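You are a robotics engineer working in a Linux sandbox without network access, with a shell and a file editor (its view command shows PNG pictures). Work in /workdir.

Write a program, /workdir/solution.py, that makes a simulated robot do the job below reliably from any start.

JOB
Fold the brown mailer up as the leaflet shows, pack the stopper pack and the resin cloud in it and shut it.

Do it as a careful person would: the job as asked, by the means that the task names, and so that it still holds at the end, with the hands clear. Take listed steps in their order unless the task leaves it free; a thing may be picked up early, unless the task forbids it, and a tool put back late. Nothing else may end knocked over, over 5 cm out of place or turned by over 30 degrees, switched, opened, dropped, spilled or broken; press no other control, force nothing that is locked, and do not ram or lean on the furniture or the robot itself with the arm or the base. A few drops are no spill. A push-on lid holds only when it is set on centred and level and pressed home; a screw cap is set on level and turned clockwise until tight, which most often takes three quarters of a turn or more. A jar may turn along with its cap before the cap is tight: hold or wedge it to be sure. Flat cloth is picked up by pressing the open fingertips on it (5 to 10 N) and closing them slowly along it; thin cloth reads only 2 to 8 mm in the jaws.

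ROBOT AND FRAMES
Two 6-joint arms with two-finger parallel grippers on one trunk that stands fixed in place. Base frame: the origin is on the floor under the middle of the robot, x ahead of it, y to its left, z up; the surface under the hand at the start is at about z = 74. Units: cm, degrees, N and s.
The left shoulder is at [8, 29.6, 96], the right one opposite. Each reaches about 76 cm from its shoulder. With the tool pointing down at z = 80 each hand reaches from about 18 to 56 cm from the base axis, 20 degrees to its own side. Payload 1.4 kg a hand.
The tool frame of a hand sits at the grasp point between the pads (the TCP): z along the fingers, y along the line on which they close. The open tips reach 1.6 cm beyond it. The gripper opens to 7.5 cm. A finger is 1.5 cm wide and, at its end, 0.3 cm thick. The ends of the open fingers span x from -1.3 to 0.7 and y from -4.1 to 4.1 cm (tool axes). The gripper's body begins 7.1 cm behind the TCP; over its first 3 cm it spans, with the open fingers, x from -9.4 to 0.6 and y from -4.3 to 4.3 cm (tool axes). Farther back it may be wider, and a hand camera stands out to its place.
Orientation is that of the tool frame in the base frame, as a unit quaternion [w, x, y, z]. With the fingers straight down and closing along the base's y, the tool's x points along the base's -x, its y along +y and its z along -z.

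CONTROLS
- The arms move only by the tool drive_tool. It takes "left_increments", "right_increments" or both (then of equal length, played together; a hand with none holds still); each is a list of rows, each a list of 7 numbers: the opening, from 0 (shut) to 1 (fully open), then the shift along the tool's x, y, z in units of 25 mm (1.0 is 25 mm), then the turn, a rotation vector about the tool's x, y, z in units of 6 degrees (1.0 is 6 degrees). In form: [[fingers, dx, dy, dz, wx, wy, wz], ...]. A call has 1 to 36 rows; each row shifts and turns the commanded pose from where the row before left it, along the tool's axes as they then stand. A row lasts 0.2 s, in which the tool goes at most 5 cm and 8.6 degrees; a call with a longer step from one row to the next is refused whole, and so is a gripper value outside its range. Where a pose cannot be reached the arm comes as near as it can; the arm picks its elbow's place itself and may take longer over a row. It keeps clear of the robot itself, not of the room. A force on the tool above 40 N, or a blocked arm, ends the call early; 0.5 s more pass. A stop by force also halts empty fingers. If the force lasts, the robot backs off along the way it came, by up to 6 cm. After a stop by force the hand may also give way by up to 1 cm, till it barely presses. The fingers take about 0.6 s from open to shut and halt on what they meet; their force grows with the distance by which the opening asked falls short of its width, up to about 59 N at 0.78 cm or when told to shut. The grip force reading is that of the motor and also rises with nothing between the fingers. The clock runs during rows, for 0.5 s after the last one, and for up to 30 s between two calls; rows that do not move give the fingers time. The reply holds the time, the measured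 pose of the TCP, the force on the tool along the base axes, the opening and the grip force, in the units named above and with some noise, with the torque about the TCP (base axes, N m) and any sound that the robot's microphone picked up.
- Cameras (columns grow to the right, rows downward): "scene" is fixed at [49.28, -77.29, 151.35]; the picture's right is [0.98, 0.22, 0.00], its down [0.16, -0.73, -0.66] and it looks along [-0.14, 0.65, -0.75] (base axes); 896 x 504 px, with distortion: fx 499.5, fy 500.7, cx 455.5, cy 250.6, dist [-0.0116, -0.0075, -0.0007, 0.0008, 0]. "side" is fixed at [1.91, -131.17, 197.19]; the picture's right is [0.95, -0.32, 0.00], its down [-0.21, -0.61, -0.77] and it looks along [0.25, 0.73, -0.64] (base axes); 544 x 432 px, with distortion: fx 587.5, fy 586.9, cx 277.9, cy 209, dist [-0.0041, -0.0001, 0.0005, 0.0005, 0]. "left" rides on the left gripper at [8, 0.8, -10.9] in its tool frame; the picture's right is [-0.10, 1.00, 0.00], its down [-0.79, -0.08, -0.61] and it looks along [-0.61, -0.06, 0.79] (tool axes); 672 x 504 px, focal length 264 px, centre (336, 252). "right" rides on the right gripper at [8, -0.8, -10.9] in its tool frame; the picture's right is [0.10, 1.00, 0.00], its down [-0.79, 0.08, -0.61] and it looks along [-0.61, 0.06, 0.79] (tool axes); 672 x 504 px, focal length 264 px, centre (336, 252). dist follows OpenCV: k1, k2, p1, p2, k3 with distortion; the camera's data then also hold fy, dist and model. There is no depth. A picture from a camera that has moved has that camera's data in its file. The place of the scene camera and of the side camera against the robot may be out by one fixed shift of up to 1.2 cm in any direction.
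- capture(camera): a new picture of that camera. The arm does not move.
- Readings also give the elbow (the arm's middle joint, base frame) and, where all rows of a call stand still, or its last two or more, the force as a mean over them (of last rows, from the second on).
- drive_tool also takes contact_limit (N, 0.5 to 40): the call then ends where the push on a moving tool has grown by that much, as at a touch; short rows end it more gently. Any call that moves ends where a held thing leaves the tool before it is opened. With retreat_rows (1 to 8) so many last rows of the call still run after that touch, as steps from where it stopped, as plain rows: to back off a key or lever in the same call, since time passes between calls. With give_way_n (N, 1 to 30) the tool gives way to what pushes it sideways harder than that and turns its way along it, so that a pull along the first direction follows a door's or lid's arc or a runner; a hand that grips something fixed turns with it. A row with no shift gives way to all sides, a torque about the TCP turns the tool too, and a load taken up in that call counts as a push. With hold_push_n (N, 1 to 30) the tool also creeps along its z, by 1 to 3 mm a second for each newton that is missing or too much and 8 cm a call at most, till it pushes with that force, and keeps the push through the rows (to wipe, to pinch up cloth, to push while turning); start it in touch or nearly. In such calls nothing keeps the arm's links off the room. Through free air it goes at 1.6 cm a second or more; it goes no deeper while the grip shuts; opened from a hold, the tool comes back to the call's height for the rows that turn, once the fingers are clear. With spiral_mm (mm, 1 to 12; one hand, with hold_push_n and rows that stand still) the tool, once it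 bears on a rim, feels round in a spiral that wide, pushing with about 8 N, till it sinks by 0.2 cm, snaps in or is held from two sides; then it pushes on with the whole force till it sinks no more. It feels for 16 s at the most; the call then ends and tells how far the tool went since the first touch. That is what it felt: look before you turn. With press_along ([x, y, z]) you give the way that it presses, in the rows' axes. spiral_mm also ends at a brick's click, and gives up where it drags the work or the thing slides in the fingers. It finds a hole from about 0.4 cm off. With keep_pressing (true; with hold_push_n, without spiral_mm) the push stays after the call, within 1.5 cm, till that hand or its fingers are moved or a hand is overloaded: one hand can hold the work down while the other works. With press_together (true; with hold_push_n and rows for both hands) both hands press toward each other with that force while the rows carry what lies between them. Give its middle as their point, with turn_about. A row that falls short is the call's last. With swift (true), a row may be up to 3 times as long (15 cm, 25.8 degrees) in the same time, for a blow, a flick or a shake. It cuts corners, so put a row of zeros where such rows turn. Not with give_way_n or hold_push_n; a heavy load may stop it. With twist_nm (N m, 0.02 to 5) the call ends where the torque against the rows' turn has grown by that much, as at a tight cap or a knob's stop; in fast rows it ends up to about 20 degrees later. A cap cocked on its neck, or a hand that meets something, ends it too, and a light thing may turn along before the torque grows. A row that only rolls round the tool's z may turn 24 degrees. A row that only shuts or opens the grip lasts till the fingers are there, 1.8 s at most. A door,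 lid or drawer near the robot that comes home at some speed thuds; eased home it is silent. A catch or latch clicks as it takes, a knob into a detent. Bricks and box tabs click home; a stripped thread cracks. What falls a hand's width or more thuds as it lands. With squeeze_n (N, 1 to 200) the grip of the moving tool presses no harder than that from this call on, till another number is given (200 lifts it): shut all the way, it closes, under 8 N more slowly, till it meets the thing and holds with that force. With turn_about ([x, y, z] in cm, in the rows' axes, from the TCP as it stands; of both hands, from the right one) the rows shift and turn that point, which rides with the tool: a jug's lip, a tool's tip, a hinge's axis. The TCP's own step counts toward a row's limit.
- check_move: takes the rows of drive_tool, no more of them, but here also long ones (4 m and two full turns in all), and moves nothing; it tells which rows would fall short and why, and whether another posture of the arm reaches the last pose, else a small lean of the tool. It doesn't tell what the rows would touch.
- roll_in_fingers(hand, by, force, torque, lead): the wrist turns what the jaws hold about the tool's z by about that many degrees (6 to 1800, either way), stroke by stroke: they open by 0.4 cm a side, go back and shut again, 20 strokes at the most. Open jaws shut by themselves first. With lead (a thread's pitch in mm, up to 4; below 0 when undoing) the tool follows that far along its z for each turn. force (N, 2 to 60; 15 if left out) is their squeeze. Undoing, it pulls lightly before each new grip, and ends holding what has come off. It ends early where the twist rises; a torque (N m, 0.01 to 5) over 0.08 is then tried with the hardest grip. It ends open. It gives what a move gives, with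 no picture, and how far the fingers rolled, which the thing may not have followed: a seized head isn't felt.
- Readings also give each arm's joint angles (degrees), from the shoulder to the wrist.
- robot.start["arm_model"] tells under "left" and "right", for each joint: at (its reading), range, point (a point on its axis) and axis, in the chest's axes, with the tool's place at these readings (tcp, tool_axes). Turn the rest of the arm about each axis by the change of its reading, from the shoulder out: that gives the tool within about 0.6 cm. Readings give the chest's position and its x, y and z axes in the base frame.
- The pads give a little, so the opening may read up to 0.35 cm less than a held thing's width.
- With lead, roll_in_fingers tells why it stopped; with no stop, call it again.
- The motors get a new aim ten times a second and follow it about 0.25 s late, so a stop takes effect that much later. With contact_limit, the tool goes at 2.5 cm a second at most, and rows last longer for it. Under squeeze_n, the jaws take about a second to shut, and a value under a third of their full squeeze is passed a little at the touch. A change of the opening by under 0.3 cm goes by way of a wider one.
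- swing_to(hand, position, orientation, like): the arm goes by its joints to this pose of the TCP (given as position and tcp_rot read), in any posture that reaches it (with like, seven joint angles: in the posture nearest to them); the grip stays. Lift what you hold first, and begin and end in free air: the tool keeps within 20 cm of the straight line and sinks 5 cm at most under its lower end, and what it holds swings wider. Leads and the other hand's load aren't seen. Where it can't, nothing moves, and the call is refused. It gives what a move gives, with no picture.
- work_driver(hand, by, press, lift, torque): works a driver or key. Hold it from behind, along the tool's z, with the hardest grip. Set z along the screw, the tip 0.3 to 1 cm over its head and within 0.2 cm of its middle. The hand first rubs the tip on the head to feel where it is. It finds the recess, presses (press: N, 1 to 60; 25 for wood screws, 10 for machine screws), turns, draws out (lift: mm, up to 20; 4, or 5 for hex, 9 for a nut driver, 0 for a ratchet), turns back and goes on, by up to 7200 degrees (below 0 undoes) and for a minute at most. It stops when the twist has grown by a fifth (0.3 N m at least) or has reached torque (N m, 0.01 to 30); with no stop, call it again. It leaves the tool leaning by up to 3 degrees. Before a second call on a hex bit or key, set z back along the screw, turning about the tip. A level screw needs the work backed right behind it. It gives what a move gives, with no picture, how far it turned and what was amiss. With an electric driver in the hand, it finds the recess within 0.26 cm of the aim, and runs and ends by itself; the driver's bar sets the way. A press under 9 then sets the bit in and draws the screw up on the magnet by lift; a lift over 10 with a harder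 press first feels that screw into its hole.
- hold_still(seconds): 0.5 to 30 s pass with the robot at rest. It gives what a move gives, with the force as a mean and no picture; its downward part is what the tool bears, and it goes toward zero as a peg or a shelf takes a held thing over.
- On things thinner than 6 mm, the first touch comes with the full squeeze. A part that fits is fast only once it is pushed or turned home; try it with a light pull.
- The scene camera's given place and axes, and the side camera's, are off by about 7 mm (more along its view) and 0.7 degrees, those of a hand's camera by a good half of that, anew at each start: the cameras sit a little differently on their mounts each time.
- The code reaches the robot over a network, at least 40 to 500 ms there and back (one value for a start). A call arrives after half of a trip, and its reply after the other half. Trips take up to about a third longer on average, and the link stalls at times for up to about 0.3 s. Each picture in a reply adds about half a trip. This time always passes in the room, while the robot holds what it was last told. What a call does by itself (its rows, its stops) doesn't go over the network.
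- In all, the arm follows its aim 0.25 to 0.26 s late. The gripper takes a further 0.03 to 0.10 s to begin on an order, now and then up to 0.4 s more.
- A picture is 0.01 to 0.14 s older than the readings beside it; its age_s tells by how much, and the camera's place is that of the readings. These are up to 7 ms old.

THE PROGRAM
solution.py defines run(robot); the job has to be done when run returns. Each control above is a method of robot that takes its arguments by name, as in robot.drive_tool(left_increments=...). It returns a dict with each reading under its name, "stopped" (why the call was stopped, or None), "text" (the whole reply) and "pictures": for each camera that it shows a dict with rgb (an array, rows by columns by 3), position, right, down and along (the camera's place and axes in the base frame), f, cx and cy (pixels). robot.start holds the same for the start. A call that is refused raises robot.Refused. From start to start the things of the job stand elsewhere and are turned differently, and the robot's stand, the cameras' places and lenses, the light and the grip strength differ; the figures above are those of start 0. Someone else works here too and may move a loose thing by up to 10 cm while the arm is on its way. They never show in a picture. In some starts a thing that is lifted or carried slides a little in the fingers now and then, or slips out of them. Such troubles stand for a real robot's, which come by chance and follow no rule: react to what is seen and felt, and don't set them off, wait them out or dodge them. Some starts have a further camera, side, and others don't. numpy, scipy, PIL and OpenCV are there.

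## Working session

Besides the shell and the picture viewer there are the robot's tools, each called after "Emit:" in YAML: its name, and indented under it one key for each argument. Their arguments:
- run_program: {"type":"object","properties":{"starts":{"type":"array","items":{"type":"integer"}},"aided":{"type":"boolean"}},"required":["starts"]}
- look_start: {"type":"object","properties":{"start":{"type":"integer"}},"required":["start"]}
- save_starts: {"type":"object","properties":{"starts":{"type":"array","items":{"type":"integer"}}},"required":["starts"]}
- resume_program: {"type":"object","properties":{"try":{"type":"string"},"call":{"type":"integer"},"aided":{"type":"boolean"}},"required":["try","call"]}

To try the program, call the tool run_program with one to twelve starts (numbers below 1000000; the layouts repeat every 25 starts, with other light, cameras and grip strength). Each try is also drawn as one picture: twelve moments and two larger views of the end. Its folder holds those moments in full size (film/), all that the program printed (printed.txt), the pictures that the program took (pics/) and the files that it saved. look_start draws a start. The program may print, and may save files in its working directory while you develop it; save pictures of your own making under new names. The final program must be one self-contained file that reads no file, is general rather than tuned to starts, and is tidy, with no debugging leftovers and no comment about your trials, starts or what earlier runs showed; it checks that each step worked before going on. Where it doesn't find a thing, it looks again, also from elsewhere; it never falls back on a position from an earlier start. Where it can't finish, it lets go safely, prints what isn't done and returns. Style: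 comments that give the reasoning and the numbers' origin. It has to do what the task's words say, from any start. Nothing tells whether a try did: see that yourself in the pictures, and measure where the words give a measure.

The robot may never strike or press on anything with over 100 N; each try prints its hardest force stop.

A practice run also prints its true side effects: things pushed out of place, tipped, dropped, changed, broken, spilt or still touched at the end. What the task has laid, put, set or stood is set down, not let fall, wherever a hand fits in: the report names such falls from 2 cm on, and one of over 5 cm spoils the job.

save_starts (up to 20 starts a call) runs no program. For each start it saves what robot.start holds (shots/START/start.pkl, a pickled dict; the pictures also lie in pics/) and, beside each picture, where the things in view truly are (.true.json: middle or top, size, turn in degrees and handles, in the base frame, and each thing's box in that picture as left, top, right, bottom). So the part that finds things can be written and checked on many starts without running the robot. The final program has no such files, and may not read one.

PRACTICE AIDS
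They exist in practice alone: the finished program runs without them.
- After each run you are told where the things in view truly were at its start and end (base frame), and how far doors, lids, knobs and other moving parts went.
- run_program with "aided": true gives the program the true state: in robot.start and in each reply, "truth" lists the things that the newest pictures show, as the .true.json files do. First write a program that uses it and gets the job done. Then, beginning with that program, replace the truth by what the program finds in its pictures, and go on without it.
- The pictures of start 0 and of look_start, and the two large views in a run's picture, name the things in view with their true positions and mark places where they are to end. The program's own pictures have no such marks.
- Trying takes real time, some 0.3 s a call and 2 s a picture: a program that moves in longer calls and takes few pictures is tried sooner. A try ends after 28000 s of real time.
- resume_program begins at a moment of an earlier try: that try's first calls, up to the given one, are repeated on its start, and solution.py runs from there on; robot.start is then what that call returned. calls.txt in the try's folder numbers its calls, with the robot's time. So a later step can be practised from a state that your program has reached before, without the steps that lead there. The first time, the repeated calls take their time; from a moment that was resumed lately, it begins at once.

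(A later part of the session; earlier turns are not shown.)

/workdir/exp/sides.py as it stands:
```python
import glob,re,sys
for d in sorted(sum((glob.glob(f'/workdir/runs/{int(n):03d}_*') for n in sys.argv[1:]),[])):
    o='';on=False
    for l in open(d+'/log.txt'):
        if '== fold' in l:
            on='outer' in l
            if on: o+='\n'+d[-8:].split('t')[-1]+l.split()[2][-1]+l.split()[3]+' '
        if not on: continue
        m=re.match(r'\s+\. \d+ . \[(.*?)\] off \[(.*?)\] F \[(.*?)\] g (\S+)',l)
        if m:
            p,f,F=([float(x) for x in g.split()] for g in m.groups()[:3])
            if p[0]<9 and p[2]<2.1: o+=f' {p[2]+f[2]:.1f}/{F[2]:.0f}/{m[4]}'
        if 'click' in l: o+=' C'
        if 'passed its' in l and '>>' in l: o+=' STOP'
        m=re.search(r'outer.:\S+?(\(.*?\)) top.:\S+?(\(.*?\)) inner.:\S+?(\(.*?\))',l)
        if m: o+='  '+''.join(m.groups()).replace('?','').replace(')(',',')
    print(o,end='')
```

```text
truly, at the end (base frame, cm): brown mailer middle [52.0, 7.4, 74.1], turned -65.0 degrees; brown mailer inside top [52.4, 7.6, 74.3], turned -65.0 degrees; resin cloud middle [51.2, 11.1, 75.2], turned -152.0 degrees; brown mailer left wall top middle [48.4, 15.1, 80.5], turned to 80.5 degrees (shut 90.0, open 0.0); brown mailer left front ear middle [45.7, 13.9, 77.2], turned to 89.5 degrees (shut 90.0, open 0.0); brown mailer left outer wall middle [48.2, 15.4, 77.3], turned to 89.6 degrees (shut 90.0, open 0.0); brown mailer left inner wall middle [48.6, 14.8, 77.5], turned to 98.8 degrees (shut 90.0, open 0.0); brown mailer left lid wing middle [48.9, 14.5, 77.9], turned to 89.7 degrees (shut 90.0, open 0.0); brown mailer left back ear middle [50.9, 16.3, 77.1], turned to 89.5 degrees (shut 90.0, open 0.0); long gold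 ray middle [40.9, -50.7, 74.6], turned 93.0 degrees; round mirror middle [52.5, -38.0, 74.7], turned -90.0 degrees; brown mailer front wall middle [47.4, 5.2, 77.3], turned to 89.1 degrees (shut 90.0, open 0.0); long gold ray middle [46.1, -50.7, 74.6], turned 88.0 degrees; brown mailer tuck flap middle [47.6, 5.3, 77.2], turned to 88.2 degrees (shut 90.0, open 0.0); brown mailer lid middle [52.1, 7.5, 80.2], turned to 91.4 degrees (shut 90.0, open 0.0); long gold ray middle [51.0, -50.7, 74.6], turned 91.0 degrees
truly, parts that move: brown mailer left front ear turns from 90 (shut) to 0 (open) degrees: -0 at the start, -9.8 to 162.7 on the way, 89.5 at the end; brown mailer front wall turns from 90 (shut) to 0 (open) degrees: -0 at the start, -0 to 141.2 on the way, 89.1 at the end; brown mailer left outer wall turns from 90 (shut) to 0 (open) degrees: 0 at the start, -0.1 to 90.5 on the way, 89.6 at the end; brown mailer left wall top turns from 90 (shut) to 0 (open) degrees: -0 at the start, -0.4 to 97.5 on the way, 80.5 at the end; brown mailer left inner wall turns from 90 (shut) to 0 (open) degrees: -0 at the start, -0 to 110.2 on the way, 98.8 at the end; brown mailer right front ear turns from 90 (shut) to 0 (open) degrees: -0 at the start, -9.8 to 152.2 on the way, 89.5 at the end; brown mailer left back ear turns from 90 (shut) to 0 (open) degrees: -0 at the start, -17.9 to 161.3 on the way, 89.5 at the end; brown mailer back wall turns from 90 (shut) to 0 (open) degrees: -0 at the start, -0.2 to 138.5 on the way, 91.2 at the end

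start 63: the program ran to its end; ended at 1183 s after 410 calls; force stops 0; side effects: none; picture: runs/087_start63/film.png
truly, at the start (base frame, cm): brown mailer middle [47.3, -7.7, 74.1], turned -101.0 degrees; stopper pack middle [42.9, -22.7, 75.3], turned -6.0 degrees; brown mailer inside top [47.7, -7.7, 74.3], turned -101.0 degrees; resin cloud middle [70.4, 22.3, 74.9], turned 56.0 degrees; brown mailer left front ear middle [41.3, 4.4, 74.1], turned to -0.0 degrees (shut 90.0, open 0.0); brown mailer front wall middle [39.2, -6.1, 74.2], turned to -0.0 degrees (shut 90.0, open 0.0); brown mailer right front ear middle [37.2, -16.7, 74.2], turned to -0.0 degrees (shut 90.0, open 0.0); brown mailer right wall top middle [44.3, -22.9, 74.1], turned to 0.0 degrees (shut 90.0, open 0.0); brown mailer right outer wall middle [45.0, -19.4, 74.1], turned to -0.0 degrees (shut 90.0, open 0.0); brown mailer right inner wall middle [43.6, -26.2, 74.1], turned to 0.0 degrees (shut 90.0, open 0.0); brown mailer left outer wall middle [49.6, 4.1, 74.1], turned to -0.0 degrees (shut 90.0, open 0.0); brown mailer left wall top middle [50.2, 7.5, 74.1], turned to 0.0 degrees (shut 90.0, open 0.0); brown mailer left inner wall middle [50.9, 10.9, 74.1], turned to 0.0 degrees (shut 90.0, open 0.0); brown mailer right back ear middle [53.2, -19.8, 74.2], turned to -0.0 degrees (shut 90.0, open 0.0); brown mailer left back ear middle [57.3, 1.3, 74.1], turned to 0.0 degrees (shut 90.0, open 0.0); brown mailer back wall middle [55.4, -9.3, 74.1], turned to -0.0 degrees (shut 90.0, open 0.0)
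truly, at the end (base frame, cm): brown mailer middle [49.2, -3.7, 74.1], turned -111.0 degrees; stopper pack middle [48.6, -7.1, 75.3], turned -20.0 degrees; brown mailer inside top [49.6, -3.8, 74.3], turned -111.0 degrees; resin cloud middle [51.0, -1.1, 75.2], turned -22.0 degrees; brown mailer right wall top middle [46.1, -11.6, 80.5], turned to 80.1 degrees (shut 90.0, open 0.0); brown mailer right front ear middle [43.4, -10.5, 77.2], turned to 89.5 degrees (shut 90.0, open 0.0); brown mailer right outer wall middle [46.0, -11.9, 77.3], turned to 89.6 degrees (shut 90.0, open 0.0); brown mailer right inner wall middle [46.3, -11.2, 77.5], turned to 99.1 degrees (shut 90.0, open 0.0); brown mailer right lid wing middle [46.5, -10.9, 78.0], turned to 90.4 degrees (shut 90.0, open 0.0); brown mailer right back ear middle [48.8, -12.6, 77.1], turned to 89.5 degrees (shut 90.0, open 0.0); brown mailer front wall middle [44.4, -1.8, 77.3], turned to 89.1 degrees (shut 90.0, open 0.0); brown mailer tuck flap middle [44.6, -1.9, 77.4], turned to 89.3 degrees (shut 90.0, open 0.0); brown mailer lid middle [49.2, -3.7, 80.3], turned to 90.3 degrees (shut 90.0, open 0.0); brown mailer left front ear middle [49.5, 5.3, 77.2], turned to 89.5 degrees (shut 90.0, open 0.0); brown mailer left wall top middle [52.3, 4.3, 80.5], turned to 80.2 degrees (shut 90.0, open 0.0); brown mailer back wall middle [53.9, -5.5, 77.3], turned to 91.2 degrees (shut 90.0, open 0.0)
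truly, parts that move: brown mailer left front ear turns from 90 (shut) to 0 (open) degrees: -0 at the start, -13.1 to 163.7 on the way, 89.5 at the end; brown mailer front wall turns from 90 (shut) to 0 (open) degrees: -0 at the start, -0 to 142.7 on the way, 89.1 at the end; brown mailer right front ear turns from 90 (shut) to 0 (open) degrees: -0 at the start, -13.1 to 163.1 on the way, 89.5 at the end; brown mailer right wall top turns from 90 (shut) to 0 (open) degrees: 0 at the start, 0 to 99.4 on the way, 80.1 at the end; brown mailer right outer wall turns from 90 (shut) to 0 (open) degrees: -0 at the start, -0.7 to 90.4 on the way, 89.6 at the end; brown mailer right inner wall turns from 90 (shut) to 0 (open) degrees: 0 at the start, 0 to 109.1 on the way, 99.1 at the end; brown mailer left outer wall turns from 90 (shut) to 0 (open) degrees: -0 at the start, -0.1 to 90.4 on the way, 89.6 at the end; brown mailer left wall top turns from 90 (shut) to 0 (open) degrees: 0 at the start, -0.5 to 97.8 on the way, 80.2 at the end

start 64: the program ran to its end; ended at 1096 s after 400 calls; force stops 0; side effects: none; picture: runs/087_start64/film.png
truly, at the start (base frame, cm): brown mailer middle [44.2, 1.3, 74.2], turned -127.0 degrees; stopper pack middle [37.2, -14.3, 75.3], turned -17.0 degrees; brown mailer inside top [44.5, 1.1, 74.3], turned -127.0 degrees; resin cloud middle [64.4, 35.4, 74.9], turned 73.0 degrees; brown mailer right wall top middle [35.0, -11.1, 74.1], turned to 0.0 degrees (shut 90.0, open 0.0); brown mailer right inner wall middle [32.9, -13.9, 74.1], turned to 0.0 degrees (shut 90.0, open 0.0); brown mailer right outer wall middle [37.0, -8.3, 74.1], turned to -0.0 degrees (shut 90.0, open 0.0); brown mailer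 right front ear middle [31.2, -2.5, 74.2], turned to -0.0 degrees (shut 90.0, open 0.0); brown mailer right back ear middle [44.3, -12.2, 74.2], turned to 0.2 degrees (shut 90.0, open 0.0); brown mailer front wall middle [37.6, 6.2, 74.2], turned to -0.0 degrees (shut 90.0, open 0.0); brown mailer back wall middle [50.9, -3.7, 74.1], turned to 0.0 degrees (shut 90.0, open 0.0); brown mailer right lid wing middle [51.4, -16.5, 74.1], turned to 0.0 degrees (shut 90.0, open 0.0); brown mailer lid middle [57.4, -8.5, 74.1], turned to -0.0 degrees (shut 90.0, open 0.0); brown mailer left front ear middle [44.1, 14.8, 74.2], turned to -0.0 degrees (shut 90.0, open 0.0); brown mailer left outer wall middle [51.3, 10.9, 74.2], turned to -0.0 degrees (shut 90.0, open 0.0); brown mailer left back ear middle [57.2, 5.1, 74.1], turned to 0.0 degrees (shut 90.0, open 0.0)
truly, at the end (base frame, cm): brown mailer middle [48.0, -3.3, 74.1], turned -106.0 degrees; stopper pack middle [47.5, -6.8, 75.3], turned -17.0 degrees; brown mailer inside top [48.4, -3.4, 74.3], turned -106.0 degrees; resin cloud middle [49.3, -0.4, 75.2], turned -14.0 degrees; brown mailer right wall top middle [45.7, -11.5, 80.5], turned to 81.0 degrees (shut 90.0, open 0.0); brown mailer right front ear middle [42.9, -10.7, 77.2], turned to 89.5 degrees (shut 90.0, open 0.0); brown mailer right outer wall middle [45.6, -11.8, 77.3], turned to 89.6 degrees (shut 90.0, open 0.0); brown mailer right inner wall middle [45.8, -11.1, 77.5], turned to 98.2 degrees (shut 90.0, open 0.0); brown mailer right lid wing middle [46.1, -10.7, 77.9], turned to 90.3 degrees (shut 90.0, open 0.0); brown mailer right back ear middle [48.4, -12.2, 77.1], turned to 89.5 degrees (shut 90.0, open 0.0); long gold ray middle [40.9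, -50.7, 74.6], turned 93.0 degrees; brown mailer left front ear middle [47.4, 5.7, 77.2], turned to 89.5 degrees (shut 90.0, open 0.0); brown mailer left wall top middle [50.3, 4.9, 80.5], turned to 80.8 degrees (shut 90.0, open 0.0); round mirror middle [52.5, -38.0, 74.7], turned -90.0 degrees; brown mailer front wall middle [43.0, -1.9, 77.3], turned to 89.1 degrees (shut 90.0, open 0.0); brown mailer tuck flap middle [43.3, -2.0, 77.2], turned to 88.2 degrees (shut 90.0, open 0.0)
truly, parts that move: brown mailer right wall top turns from 90 (shut) to 0 (open) degrees: 0 at the start, 0 to 99.3 on the way, 81 at the end; brown mailer right inner wall turns from 90 (shut) to 0 (open) degrees: 0 at the start, 0 to 110.2 on the way, 98.2 at the end; brown mailer right outer wall turns from 90 (shut) to 0 (open) degrees: -0 at the start, -0.9 to 90.4 on the way, 89.6 at the end; brown mailer right front ear turns from 90 (shut) to 0 (open) degrees: -0 at the start, -9.5 to 163.9 on the way, 89.5 at the end; brown mailer right back ear turns from 90 (shut) to 0 (open) degrees: 0.2 at the start, -5.1 to 154.7 on the way, 89.5 at the end; brown mailer front wall turns from 90 (shut) to 0 (open) degrees: -0 at the start, -0 to 141.1 on the way, 89.1 at the end; brown mailer back wall turns from 90 (shut) to 0 (open) degrees: 0 at the start, -0.4 to 138.2 on the way, 91.2 at the end; brown mailer right lid wing turns from 90 (shut) to 0 (open) degrees: 0 at the start, -0.9 to 163.5 on the way, 90.3 at the end

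start 69: the program ran to its end; ended at 1116 s after 382 calls; force stops 0; side effects: none; picture: runs/087_start69/film.png
truly, at the start (base frame, cm): brown mailer middle [42.9, 29.2, 74.2], turned -4.0 degrees; stopper pack middle [65.5, 14.4, 75.0], turned 109.0 degrees; brown mailer inside top [42.9, 29.6, 74.3], turned -4.0 degrees; resin cloud middle [19.7, 52.7, 74.9], turned -164.0 degrees; brown mailer left lid wing middle [34.2, 46.4, 74.2], turned to -0.0 degrees (shut 90.0, open 0.0); brown mailer left back ear middle [32.8, 38.2, 74.2], turned to -0.0 degrees (shut 90.0, open 0.0); brown mailer left inner wall middle [24.1, 30.7, 74.2], turned to -0.0 degrees (shut 90.0, open 0.0); brown mailer left wall top middle [27.5, 30.4, 74.2], turned to -0.0 degrees (shut 90.0, open 0.0); brown mailer left outer wall middle [30.9, 30.1, 74.2], turned to -0.0 degrees (shut 90.0, open 0.0); brown mailer tuck flap middle [44.7, 53.4, 74.2], turned to 0.0 degrees (shut 90.0, open 0.0); brown mailer lid middle [44.1, 45.6, 74.2], turned to 0.0 degrees (shut 90.0, open 0.0); brown mailer back wall middle [43.5, 37.5, 74.2], turned to -0.1 degrees (shut 90.0, open 0.0); brown mailer left front ear middle [31.6, 21.9, 74.2], turned to -0.0 degrees (shut 90.0, open 0.0)
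truly, at the end (base frame, cm): brown mailer middle [46.7, 17.6, 74.1], turned -70.0 degrees; stopper pack middle [62.7, 5.7, 75.0], turned -142.0 degrees; brown mailer inside top [47.0, 17.8, 74.3], turned -70.0 degrees; resin cloud middle [19.7, 52.7, 74.9], turned -164.0 degrees; brown mailer left wall top middle [43.7, 25.6, 80.5], turned to 79.8 degrees (shut 90.0, open 0.0); brown mailer left front ear middle [41.0, 24.6, 77.2], turned to 89.5 degrees (shut 90.0, open 0.0); brown mailer left lid wing middle [48.2, 28.8, 85.4], turned to 1.1 degrees (shut 90.0, open 0.0); brown mailer left outer wall middle [43.6, 25.9, 77.3], turned to 89.6 degrees (shut 90.0, open 0.0); brown mailer left inner wall middle [43.9, 25.3, 77.5], turned to 99.4 degrees (shut 90.0, open 0.0); brown mailer tuck flap middle [51.7, 19.5, 93.2], turned to 0.3 degrees (shut 90.0, open 0.0); brown mailer front wall middle [41.8, 15.8, 77.3], turned to 89.8 degrees (shut 90.0, open 0.0); brown mailer left back ear middle [46.5, 26.6, 77.2], turned to 89.4 degrees (shut 90.0, open 0.0); brown mailer lid middle [51.7, 19.5, 85.4], turned to 1.5 degrees (shut 90.0, open 0.0); brown mailer back wall middle [51.6, 19.4, 77.3], turned to 88.4 degrees (shut 90.0, open 0.0); brown mailer right wall top middle [49.6, 9.6, 80.5], turned to 80.3 degrees (shut 90.0, open 0.0); brown mailer right front ear middle [46.9, 8.6, 77.2], turned to 89.5 degrees (shut 90.0, open 0.0)
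truly, parts that move: brown mailer left lid wing turns from 90 (shut) to 0 (open) degrees: -0 at the start, -0 to 1.5 on the way, 1.1 at the end; brown mailer left back ear turns from 90 (shut) to 0 (open) degrees: -0 at the start, -14.5 to 156.8 on the way, 89.4 at the end; brown mailer left inner wall turns from 90 (shut) to 0 (open) degrees: -0 at the start, -0 to 109.3 on the way, 99.4 at the end; brown mailer left wall top turns from 90 (shut) to 0 (open) degrees: -0 at the start, -0.6 to 92.6 on the way, 79.8 at the end; brown mailer left outer wall turns from 90 (shut) to 0 (open) degrees: -0 at the start, -0.1 to 90.4 on the way, 89.6 at the end; brown mailer tuck flap turns from 90 (shut) to 0 (open) degrees: 0 at the start, -0.2 to 0.4 on the way, 0.3 at the end; brown mailer lid turns from 90 (shut) to 0 (open) degrees: 0 at the start, -1 to 2.3 on the way, 1.5 at the end; brown mailer back wall turns from 90 (shut) to 0 (open) degrees: -0.1 at the start, -0.4 to 134.3 on the way, 88.4 at the end

start 70: the program ran to its end; ended at 203 s after 145 calls; force stops 0; side effects: none; picture: runs/087_start70/film.png
truly, at the start (base frame, cm): brown mailer middle [32.9, 18.0, 74.1], turned -38.0 degrees; stopper pack middle [53.7, -5.9, 75.0], turned 179.0 degrees; brown mailer inside top [33.1, 18.3, 74.3], turned -38.0 degrees; resin cloud middle [19.7, 46.2, 74.9], turned -151.0 degrees; brown mailer left lid wing middle [35.2, 37.1, 74.1], turned to 0.0 degrees (shut 90.0, open 0.0); brown mailer left back ear middle [29.5, 31.1, 74.1], turned to 0.0 degrees (shut 90.0, open 0.0); brown mailer lid middle [43.1, 30.9, 74.1], turned to -0.0 degrees (shut 90.0, open 0.0); brown mailer tuck flap middle [47.9, 37.0, 74.1], turned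 to -0.0 degrees (shut 90.0, open 0.0); brown mailer back wall middle [38.1, 24.6, 74.1], turned to -0.0 degrees (shut 90.0, open 0.0); brown mailer left wall top middle [20.7, 27.6, 74.1], turned to -0.0 degrees (shut 90.0, open 0.0); brown mailer left outer wall middle [23.5, 25.5, 74.1], turned to -0.0 degrees (shut 90.0, open 0.0); brown mailer left inner wall middle [18.1, 29.7, 74.1], turned to -0.0 degrees (shut 90.0, open 0.0); brown mailer right lid wing middle [50.9, 24.7, 74.1], turned to 0.0 degrees (shut 90.0, open 0.0); brown mailer right back ear middle [46.4, 17.8, 74.1], turned to 0.0 degrees (shut 90.0, open 0.0); brown mailer left front ear middle [19.4, 18.3, 74.1], turned to -0.0 degrees (shut 90.0, open 0.0); brown mailer front wall middle [27.8, 11.5, 74.1], turned to -0.0 degrees (shut 90.0, open 0.0)
truly, at the end (base frame, cm): brown mailer middle [32.9, 18.0, 74.1], turned -38.0 degrees; stopper pack middle [60.8, -17.3, 75.0], turned -166.0 degrees; brown mailer inside top [33.1, 18.3, 74.3], turned -38.0 degrees; resin cloud middle [19.7, 46.2, 74.9], turned -151.0 degrees; brown mailer left outer wall middle [23.5, 25.5, 74.1], turned to -0.0 degrees (shut 90.0, open 0.0); brown mailer left wall top middle [20.7, 27.6, 74.1], turned to -0.0 degrees (shut 90.0, open 0.0); brown mailer left back ear middle [29.5, 31.1, 74.1], turned to 0.0 degrees (shut 90.0, open 0.0); brown mailer left inner wall middle [18.1, 29.7, 74.1], turned to -0.0 degrees (shut 90.0, open 0.0); brown mailer left front ear middle [19.4, 18.3, 74.1], turned to -0.0 degrees (shut 90.0, open 0.0); brown mailer back wall middle [38.1, 24.6, 74.1], turned to -0.0 degrees (shut 90.0, open 0.0); brown mailer left lid wing middle [35.2, 37.1, 74.1], turned to 0.0 degrees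 (shut 90.0, open 0.0); brown mailer front wall middle [27.8, 11.5, 74.1], turned to -0.0 degrees (shut 90.0, open 0.0); brown mailer lid middle [43.1, 30.9, 74.1], turned to -0.0 degrees (shut 90.0, open 0.0); brown mailer right back ear middle [46.4, 17.8, 74.1], turned to 0.0 degrees (shut 90.0, open 0.0); brown mailer right outer wall middle [42.3, 10.6, 74.1], turned to -0.0 degrees (shut 90.0, open 0.0); brown mailer tuck flap middle [47.9, 37.0, 74.1], turned to -0.0 degrees (shut 90.0, open 0.0)
truly, parts that move: brown mailer left lid wing turns from 90 (shut) to 0 (open) degrees: 0 at the start, 0 to 0 on the way, 0 at the end; brown mailer left back ear turns from 90 (shut) to 0 (open) degrees: 0 at the start, 0 to 0 on the way, 0 at the end; brown mailer lid turns from 90 (shut) to 0 (open) degrees: -0 at the start, -0 to -0 on the way, -0 at the end; brown mailer tuck flap turns from 90 (shut) to 0 (open) degrees: -0 at the start, -0 to -0 on the way, -0 at the end; brown mailer back wall turns from 90 (shut) to 0 (open) degrees: -0 at the start, -0 to -0 on the way, -0 at the end; brown mailer left wall top turns from 90 (shut) to 0 (open) degrees: -0 at the start, -0 to -0 on the way, -0 at the end; brown mailer left outer wall turns from 90 (shut) to 0 (open) degrees: -0 at the start, -0 to -0 on the way, -0 at the end; brown mailer left inner wall turns from 90 (shut) to 0 (open) degrees: -0 at the start, -0 to -0 on the way, -0 at the end

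start 71: the program ran to its end; ended at 985 s after 355 calls; force stops 0; side effects: none; picture: runs/087_start71/film.png
truly, at the start (base frame, cm): brown mailer middle [40.1, 4.3, 74.2], turned -50.0 degrees; stopper pack middle [41.6, -21.7, 75.0], turned 73.0 degrees; brown mailer inside top [40.4, 4.6, 74.3], turned -50.0 degrees; resin cloud middle [53.6, 41.6, 74.9], turned 175.0 degrees; brown mailer right front ear middle [40.7, -9.2, 74.2], turned to -0.0 degrees (shut 90.0, open 0.0); brown mailer front wall middle [33.7, -1.0, 74.2], turned to -0.0 degrees (shut 90.0, open 0.0); brown mailer left inner wall middle [28.1, 18.9, 74.2], turned to -0.0 degrees (shut 90.0, open 0.0); brown mailer left wall top middle [30.2, 16.2, 74.2], turned to -0.0 degrees (shut 90.0, open 0.0); brown mailer left back ear middle [39.5, 17.8, 74.2], turned to -0.0 degrees (shut 90.0, open 0.0); brown mailer left outer wall middle [32.5, 13.6, 74.2], turned to -0.0 degrees (shut 90.0, open 0.0); brown mailer right outer wall middle [47.8, -4.9, 74.2], turned to -0.0 degrees (shut 90.0, open 0.0); brown mailer right wall top middle [50.0, -7.6, 74.2], turned to -0.0 degrees (shut 90.0, open 0.0); brown mailer left front ear middle [27.0, 7.4, 74.2], turned to -0.0 degrees (shut 90.0, open 0.0); brown mailer left lid wing middle [46.4, 22.5, 74.2], turned to -0.0 degrees (shut 90.0, open 0.0); brown mailer right inner wall middle [52.1, -10.2, 74.2], turned to -0.0 degrees (shut 90.0, open 0.0); brown mailer back wall middle [46.5, 9.6, 74.2], turned to -0.1 degrees (shut 90.0, open 0.0)
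truly, at the end (base frame, cm): brown mailer middle [46.0, 4.1, 74.1], turned -104.0 degrees; stopper pack middle [45.7, 0.8, 75.3], turned -15.0 degrees; brown mailer inside top [46.3, 4.0, 74.3], turned -104.0 degrees; resin cloud middle [47.4, 7.5, 75.2], turned 169.0 degrees; brown mailer left front ear middle [45.2, 13.1, 77.2], turned to 89.5 degrees (shut 90.0, open 0.0); brown mailer left wall top middle [48.1, 12.4, 80.5], turned to 80.6 degrees (shut 90.0, open 0.0); brown mailer front wall middle [40.9, 5.4, 77.3], turned to 89.1 degrees (shut 90.0, open 0.0); brown mailer left outer wall middle [48.1, 12.7, 77.3], turned to 89.6 degrees (shut 90.0, open 0.0); brown mailer left inner wall middle [48.0, 12.0, 77.5], turned to 98.7 degrees (shut 90.0, open 0.0); brown mailer left lid wing middle [48.0, 11.6, 77.9], turned to 90.4 degrees (shut 90.0, open 0.0); brown mailer tuck flap middle [41.2, 5.4, 77.2], turned to 88.2 degrees (shut 90.0, open 0.0); brown mailer right wall top middle [43.8, -4.1, 80.5], turned to 80.6 degrees (shut 90.0, open 0.0); round mirror middle [47.5, -43.0, 74.7], turned -90.0 degrees; brown mailer right front ear middle [41.0, -3.4, 77.2], turned to 89.5 degrees (shut 90.0, open 0.0); brown mailer right outer wall middle [43.8, -4.4, 77.3], turned to 89.6 degrees (shut 90.0, open 0.0); brown mailer lid middle [46.0, 4.1, 80.2], turned to 91.4 degrees (shut 90.0, open 0.0)
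truly, parts that move: brown mailer right front ear turns from 90 (shut) to 0 (open) degrees: -0 at the start, -9.5 to 146.2 on the way, 89.5 at the end; brown mailer front wall turns from 90 (shut) to 0 (open) degrees: -0 at the start, -0 to 141.1 on the way, 89.1 at the end; brown mailer left inner wall turns from 90 (shut) to 0 (open) degrees: -0 at the start, -0 to 109.8 on the way, 98.7 at the end; brown mailer left wall top turns from 90 (shut) to 0 (open) degrees: -0 at the start, -0 to 96.3 on the way, 80.6 at the end; brown mailer left back ear turns from 90 (shut) to 0 (open) degrees: -0 at the start, -18.6 to 157.4 on the way, 89.4 at the end; brown mailer left outer wall turns from 90 (shut) to 0 (open) degrees: -0 at the start, -0.1 to 90.4 on the way, 89.6 at the end; brown mailer right outer wall turns from 90 (shut) to 0 (open) degrees: -0 at the start, -0.3 to 90.4 on the way, 89.6 at the end; brown mailer right wall top turns from 90 (shut) to 0 (open) degrees: -0 at the start, -0.1 to 99.6 on the way, 80.6 at the end

start 73: the program ran to its end; ended at 1093 s after 463 calls; force stops 0; side effects: none; picture: runs/087_start73/film.png
truly, at the start (base frame, cm): brown mailer middle [35.9, -6.6, 74.1], turned -93.0 degrees; stopper pack middle [43.8, -29.9, 75.0], turned 86.0 degrees; brown mailer inside top [36.3, -6.6, 74.3], turned -93.0 degrees; resin cloud middle [40.7, 27.0, 74.9], turned -55.0 degrees; brown mailer left front ear middle [28.3, 4.6, 74.1], turned to -0.0 degrees (shut 90.0, open 0.0); brown mailer left wall top middle [36.7, 8.9, 74.1], turned to -0.0 degrees (shut 90.0, open 0.0); brown mailer left outer wall middle [36.5, 5.4, 74.1], turned to -0.0 degrees (shut 90.0, open 0.0); brown mailer left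 inner wall middle [36.9, 12.3, 74.1], turned to -0.0 degrees (shut 90.0, open 0.0); brown mailer right front ear middle [27.3, -16.9, 74.1], turned to -0.0 degrees (shut 90.0, open 0.0); brown mailer right outer wall middle [35.3, -18.5, 74.1], turned to -0.0 degrees (shut 90.0, open 0.0); brown mailer front wall middle [27.7, -6.1, 74.1], turned to 0.0 degrees (shut 90.0, open 0.0); brown mailer right wall top middle [35.2, -22.0, 74.1], turned to -0.0 degrees (shut 90.0, open 0.0); brown mailer right inner wall middle [35.0, -25.4, 74.1], turned to -0.0 degrees (shut 90.0, open 0.0); brown mailer left back ear middle [44.6, 3.8, 74.1], turned to 0.0 degrees (shut 90.0, open 0.0); brown mailer right back ear middle [43.5, -17.7, 74.1], turned to 0.0 degrees (shut 90.0, open 0.0); brown mailer back wall middle [44.2, -7.0, 74.1], turned to -0.0 degrees (shut 90.0, open 0.0)
truly, at the end (base frame, cm): brown mailer middle [47.4, -1.6, 74.1], turned -104.0 degrees; stopper pack middle [47.0, -5.7, 75.3], turned -18.0 degrees; brown mailer inside top [47.8, -1.7, 74.3], turned -104.0 degrees; resin cloud middle [49.0, 1.6, 75.2], turned -10.0 degrees; brown mailer right wall top middle [45.4, -9.9, 80.5], turned to 80.4 degrees (shut 90.0, open 0.0); brown mailer right front ear middle [42.6, -9.2, 77.2], turned to 89.5 degrees (shut 90.0, open 0.0); brown mailer right outer wall middle [45.3, -10.2, 77.3], turned to 89.6 degrees (shut 90.0, open 0.0); brown mailer right inner wall middle [45.5, -9.5, 77.5], turned to 98.9 degrees (shut 90.0, open 0.0); brown mailer right lid wing middle [45.8, -9.1, 77.9], turned to 90.2 degrees (shut 90.0, open 0.0); round mirror middle [42.5, -48.0, 74.7], turned -90.0 degrees; brown mailer right back ear middle [48.2, -10.6, 77.1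], turned to 89.5 degrees (shut 90.0, open 0.0); brown mailer left front ear middle [46.6, 7.3, 77.2], turned to 89.5 degrees (shut 90.0, open 0.0); brown mailer left wall top middle [49.5, 6.6, 80.5], turned to 79.9 degrees (shut 90.0, open 0.0); brown mailer left outer wall middle [49.5, 7.0, 77.3], turned to 89.6 degrees (shut 90.0, open 0.0); brown mailer left inner wall middle [49.4, 6.3, 77.5], turned to 99.4 degrees (shut 90.0, open 0.0); brown mailer left lid wing middle [49.4, 5.8, 77.9], turned to 89.5 degrees (shut 90.0, open 0.0)
truly, parts that move: brown mailer left front ear turns from 90 (shut) to 0 (open) degrees: -0 at the start, -8.7 to 156.6 on the way, 89.5 at the end; brown mailer left wall top turns from 90 (shut) to 0 (open) degrees: -0 at the start, -0.6 to 92.6 on the way, 79.9 at the end; brown mailer left outer wall turns from 90 (shut) to 0 (open) degrees: -0 at the start, -0.1 to 90.6 on the way, 89.6 at the end; brown mailer left inner wall turns from 90 (shut) to 0 (open) degrees: -0 at the start, -0 to 109.6 on the way, 99.4 at the end; brown mailer right front ear turns from 90 (shut) to 0 (open) degrees: -0 at the start, -8.7 to 157.1 on the way, 89.5 at the end; brown mailer right outer wall turns from 90 (shut) to 0 (open) degrees: -0 at the start, -1.4 to 90.4 on the way, 89.6 at the end; brown mailer front wall turns from 90 (shut) to 0 (open) degrees: 0 at the start, 0 to 140.7 on the way, 89.1 at the end; brown mailer right wall top turns from 90 (shut) to 0 (open) degrees: -0 at the start, -0 to 98.9 on the way, 80.4 at the end
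```

```bash
cd /workdir; ./brief 87 | sed 's/@[a-zA-Z]*:[0-9]*/|/g'; python3 exp/sides.py 87; echo; for d in runs/087_*; do echo -n "${d##*t} "; grep "^rear" $d/log.txt | tr '\n' ' ' | sed 's/rear//g;s/stopper//;s/resin//;s/  */ /g'; echo; done; ./items 87
```

```text
50: | gc18 m0.1 m0.2 | S S 25(25) lost 82(83) | 80(80) | 94(93) 88(91) | 94(92) 93(95) | lost click 91(90) | lost click 90(90?) | gp17 in0 m0.1 m0.1 in30 gc15 in0 m0.2 m0.6 in26 | 96(91?) 94(92?) | 63(62) 92(91) | |
53: | gp21 m0.3 mNon gc0 gc15 gc19 m0.2 m0.3 gc19 gc10 m0.3 m0.5 | S reloc 30(29) lost 83(84) | 82(82) | 89(90) | 92(95) 97(96) | click 91(90) | lost click 89(90?) | gp17 in0 m0.1 m2.3 in0 gp11 in0 m0.3 m2.2 in0 gp11 in0 m0.3 m0.9 in29 gc13 in0 mNon mNon route17 in25 | 94(91?) | 60(58) 91(91) | |
54: | gc35 mNon mNon gc35 gc20 m0.1 m0.0 | S reloc S 8(9) 30(29) 82(84) | 79(80) | 94(94) 91(94) | 95(92) 90(88) | lost click 79(90) | lost F:not click home 91(90?) click 91(90?) | gp19 in0 m0.4 m0.8 in29 gc20 in0 m0.4 mNon in25 | 94(90?) 94(91?) | 59(59) 92(91) | |
58: | gc28 m0.2 mNon | S S 9(9) 28(27) lost 82(83) 83(84) | 79(80) | 90(89) 96(95) | 92(92) 88(91) | click 87(90) | lost click 91(90?) | gp16 in0 m0.1 m0.2 in29 gc24 in0 m0.3 mNon in25 | 97(92?) 96(94?) | 62(61) 92(91) | |
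59: | | S S reloc S S 25(25) 83(84) | 79(80) | 94(99) 90(95) | 96(96) 87(93) | lost F:not click home 89(90) click 91(90) | lost click 91(90?) | gp18 in0 m0.4 mNon in31 gc21 in0 m0.2 mNon route16 in26 | 95(92?) 93(91?) | 62(62) 92(91) | |
62: | gp57 mNon mNon gp55 gp40 m0.3 m0.4 gc30 m0.1 m0.5 | S S 23(22) lost 82(83) 82(84) | 80(80) | 87(91) 85(88) | 90(94) 92(95) | lost F:not click home 91(90) click 81(90) | lost lost click 90(90?) | gp19 in0 m0.3 mNon in30 gc44 in0 m0.3 m0.5 route13 in25 | lost 96(90?) 97(90) 92(90?) | 63(61) 93(91) | |
63: | gp23 m0.1 mNon gc-33 gc16 m0.3 m0.3 | S S reloc S 23(23) lost 82(83) 83(84) | 79(80) | 88(85) 92(94) | 93(92) 93(96) | lost F:not click home 91(90) click 91(90) | click 91(90?) | gp28 in0 m0.3 mNon route16 in31 gc36 in0 m0.5 mNon route16 in25 | 97(91?) 93(91?) | 71(70) lost 92(90) | |
64: | gp20 m0.1 mNon gc-2 gc19 m0.3 m0.4 | S S S 26(25) lost 81(83) 83(84) | 80(80) | 88(89) 91(96) | 92(92) 90(91) | lost click 91(90) | click 91(90?) | gp16 in0 m0.3 mNon in30 gc52 in0 m0.4 mNon route13 in25 | 94(91?) lost 94(90?) | 63(63) 92(91) | |
69: | gp7 m6.4 gp5 gp-7 gp17 m0.4 m0.7 | S reloc S reloc S S 3(4) 24(24) lost 81(82) 83(84) | 77(78) | 93(90) 96(94) | 87(91) 95(97) | lost click 90(90) | lost lost F:not click home 90(90?) click 90(90?) | gp0 gp0 route18 gp5 route12 gp5 route12 gp5 route13 gp6 gp6 gp6 FAILED pack the stopper pack could not be moved gp-9 gp6 gp6 gp6 gp6 gp6 gp6 gp6 FAILED pack the stopper pack could not be moved
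70: | gp58 m0.1 m0.2 gc2 FAILED clear the resin cloud was not found gp50 m0.2 m0.1 gc2 FAILED clear the resin cloud was not found
71: | | S 22(22) lost 83(84) | 82(82) | 24(79) 80(79) 83(85) | 88(91) | lost F:not click home 91(90) click 92(90) | lost F:not click home 91(90?) click 91(90?) | gp44 in0 m0.1 m0.3 in29 gc17 in0 m0.1 m0.4 in25 | 98(91?) 98(91) 97(90) 94(91?) | 68(66) 91(91) | |
73: | gp18 gp15 m0.1 m0.2 gc25 m0.3 m0.4 lost gc25 m0.2 m0.3 | S reloc S reloc S S 19(19) lost 83(84) | 82(82) | 84(87) 92(91) | 94(98) 88(91) | lost click 91(90) | lost F:not click home 91(90?) click 91(90?) | gp32 in0 m0.5 m2.0 in0 gp32 in0 m0.4 m2.0 in0 gp32 in0 m0.5 m1.9 in0 gp32 in0 m0.6 m1.6 in29 gc28 in0 m0.6 mNon in24 | 93(90?) 92(90?) | 60(59) 92(91) | |

50L0  2.7/5/2.3 2.4/7/2.3 C 2.3/17/1.1  (90,80,100)
50R0  2.7/5/2.5 2.2/10/2.3 2.2/5/1.0 2.2/12/1.0 C 2.0/17/1.1  (90,80,99)
53L0  2.5/6/2.3 2.1/9/2.3 2.2/11/1.0 C 2.0/15/1.0  (90,80,99)
53R0  2.7/3/2.3 2.4/10/2.3 2.6/14/1.0 C 2.4/17/1.0  (90,80,100)
54L0  2.7/3/2.2 2.4/4/2.3 2.4/14/1.0 C 2.0/12/1.0  (90,79,100)
54R0  2.5/11/2.1 2.0/4/2.4 2.2/10/1.0 2.0/18/1.0 1.9/24/1.0 C  (90,78,102)
54R1  1.9/2/2.3 C  (90,80,100)
58L0  3.0/10/2.1 2.4/7/2.3 2.5/12/1.0 C 2.2/15/1.0  (90,80,100)
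58R0  2.3/3/2.3 1.6/6/2.3 1.6/1/1.6 1.9/1/0.9 1.6/5/1.0 1.4/11/1.0 C 1.0/14/1.1  (90,80,100)
59L0  2.5/6/2.3 2.3/9/2.3 2.5/7/1.0 2.4/15/1.0 2.3/23/1.0 1.9/29/1.0 C  (90,76,103)
59L1  1.8/2/2.3 2.0/-1/1.3 C 2.0/0/0.9  (90,79,100)
59R0  2.7/3/2.0 2.2/10/2.3 2.4/9/1.0 2.2/14/1.0 C 2.0/19/1.1  (90,80,100)
62L0  2.8/5/2.3 2.6/7/2.3 2.7/19/1.0 2.6/27/1.0 C  (90,78,101)
62L1  1.8/2/2.3 2.1/-2/1.3 C 2.1/0/0.9  (90,80,100)
62R0  2.5/3/2.3 2.2/7/2.3 2.4/8/1.0 2.2/13/1.0 C 1.8/13/1.1  (90,80,100)
63L0  2.9/6/2.5 2.4/3/2.6 2.5/14/0.9 2.3/22/0.9 2.2/28/1.0 C  (90,77,102)
63L1  1.7/1/2.4 1.7/-2/1.3 C 1.8/1/0.9  (90,80,100)
63R0  2.5/10/2.3 2.3/15/2.4 2.5/16/1.0 C 2.0/15/1.0  (90,80,100)
64L0  2.9/5/2.3 2.5/6/2.3 2.6/14/1.0 C 2.2/15/1.0  (90,80,99)
64R0  2.7/7/2.3 2.4/11/2.3 2.4/11/1.2 1.9/12/1.1 1.4/9/1.1 1.2/19/1.0 C 0.9/24/1.0  (90,81,99)
69L0  2.6/5/2.2 2.1/4/2.2 2.2/9/1.0 C 1.9/16/1.0  (90,80,99)
69R0  2.7/0/2.4 2.3/7/2.3 2.6/6/0.9 2.5/12/0.9 2.4/17/0.9 2.3/22/1.0 2.1/26/1.0 C  (90,78,101)
69R1  2.1/1/2.3 C  (90,80,99)
71L0  2.5/8/2.3 2.3/10/2.3 2.5/11/1.0 2.4/19/1.0 2.1/28/1.0 C  (90,78,101)
71L1  1.8/2/2.3 2.1/-3/1.3 C 2.2/0/0.9  (90,80,99)
71R0  2.8/6/2.2 2.6/10/2.3 2.8/17/1.0 2.7/23/1.0 2.4/28/1.0 C  (90,79,101)
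71R1  1.6/2/2.3 1.6/-3/1.3 C 1.7/0/0.9  (90,80,99)
73L0  2.4/1/2.3 2.1/2/2.3 2.3/7/0.9 2.1/13/1.0 C 1.8/17/1.0  (90,79,100)
73R0  2.5/13/2.3 1.8/5/2.3 2.0/1/1.4 2.0/1/0.9 1.8/12/0.9 1.6/22/0.9 1.4/30/1.0 C  (90,78,102)
73R1  1.9/2/2.3 C  (90,80,100)
50  pack 4.75 [3.27 0.92 1.3 ] cloud 4.25 [-3.59 0.75 1.2 ] 
53  pack 4.75 [-3.35 0.83 1.3 ] cloud 4.5 [3.36 0.91 1.2 ] 
54  pack 4.75 [2.95 0.97 1.3 ] cloud 4.25 [-3.06 0.8 1.2 ] 
58  pack 4.75 [3. 0.79 1.3 ] cloud 4.25 [-3.36 0.76 1.2 ] 
59  pack 5.0 [3.42 0.91 1.3 ] cloud 3.75 [-3.57 0.22 1.2 ] 
62  pack 5.5 [3.06 0.89 1.3 ] cloud 5.25 [-3.65 0.93 1.2 ] 
63  pack 4.75 [3.3 0.88 1.3 ] cloud 4.25 [-2.93 0.74 1.2 ] 
64  pack 4.5 [3.47 0.58 1.3 ] cloud 4.0 [-3.07 0.63 1.2 ] 
69 
70 
71  pack 4.75 [3.23 0.7 1.3 ] cloud 4.25 [-3.61 0.85 1.2 ] 
73  pack 4.75 [4.01 0.87 1.3 ] cloud 4.0 [-3.33 0.45 1.2 ] 
50  254:s(3.0,1.0,1.3,0) 277:r(-3.6,0.9,1.2,1)
53  321:s(-3.4,1.0,1.3,-1) 344:r(3.2,0.9,1.2,1)
54  289:s(2.9,1.0,1.3,0) 312:r(-3.0,0.8,1.2,3)
58  276:s(2.9,1.0,1.3,0) 299:r(-3.6,0.9,1.2,3) 361:s(3.0,0.4,1.3,0) 361:r(-3.4,0.5,1.2,0)
59  268:s(3.1,1.0,1.3,1) 291:r(-3.5,0.9,1.2,4) 322:s(3.5,0.9,1.5,-2) 322:r(-3.6,0.4,1.3,5) 344:r(-3.6,0.9,1.2,6)
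62  315:s(3.0,0.9,1.3,0) 338:r(-3.6,1.0,1.2,3)
63  312:s(3.6,1.0,1.3,0) 335:r(-3.0,0.9,1.2,1)
64  300:s(3.4,1.0,1.3,1) 323:r(-3.2,0.8,1.2,2) 354:s(3.5,0.5,1.3,-1) 380:s(3.5,0.9,1.3,-1) 398:s(3.5,0.5,1.3,-1) 398:r(-3.1,0.5,1.2,2)
69 
70 
71  260:s(3.1,0.9,1.3,-1) 283:r(-3.6,1.0,1.2,4) 344:s(3.2,0.5,1.3,-2) 344:r(-3.6,0.5,1.2,3)
73  367:s(3.8,1.0,1.3,-1) 390:r(-3.4,0.9,1.2,3) 421:r(-3.4,0.4,1.3,3) 443:r(-3.4,0.9,1.2,3) 461:s(4.1,0.6,1.3,-4)
```

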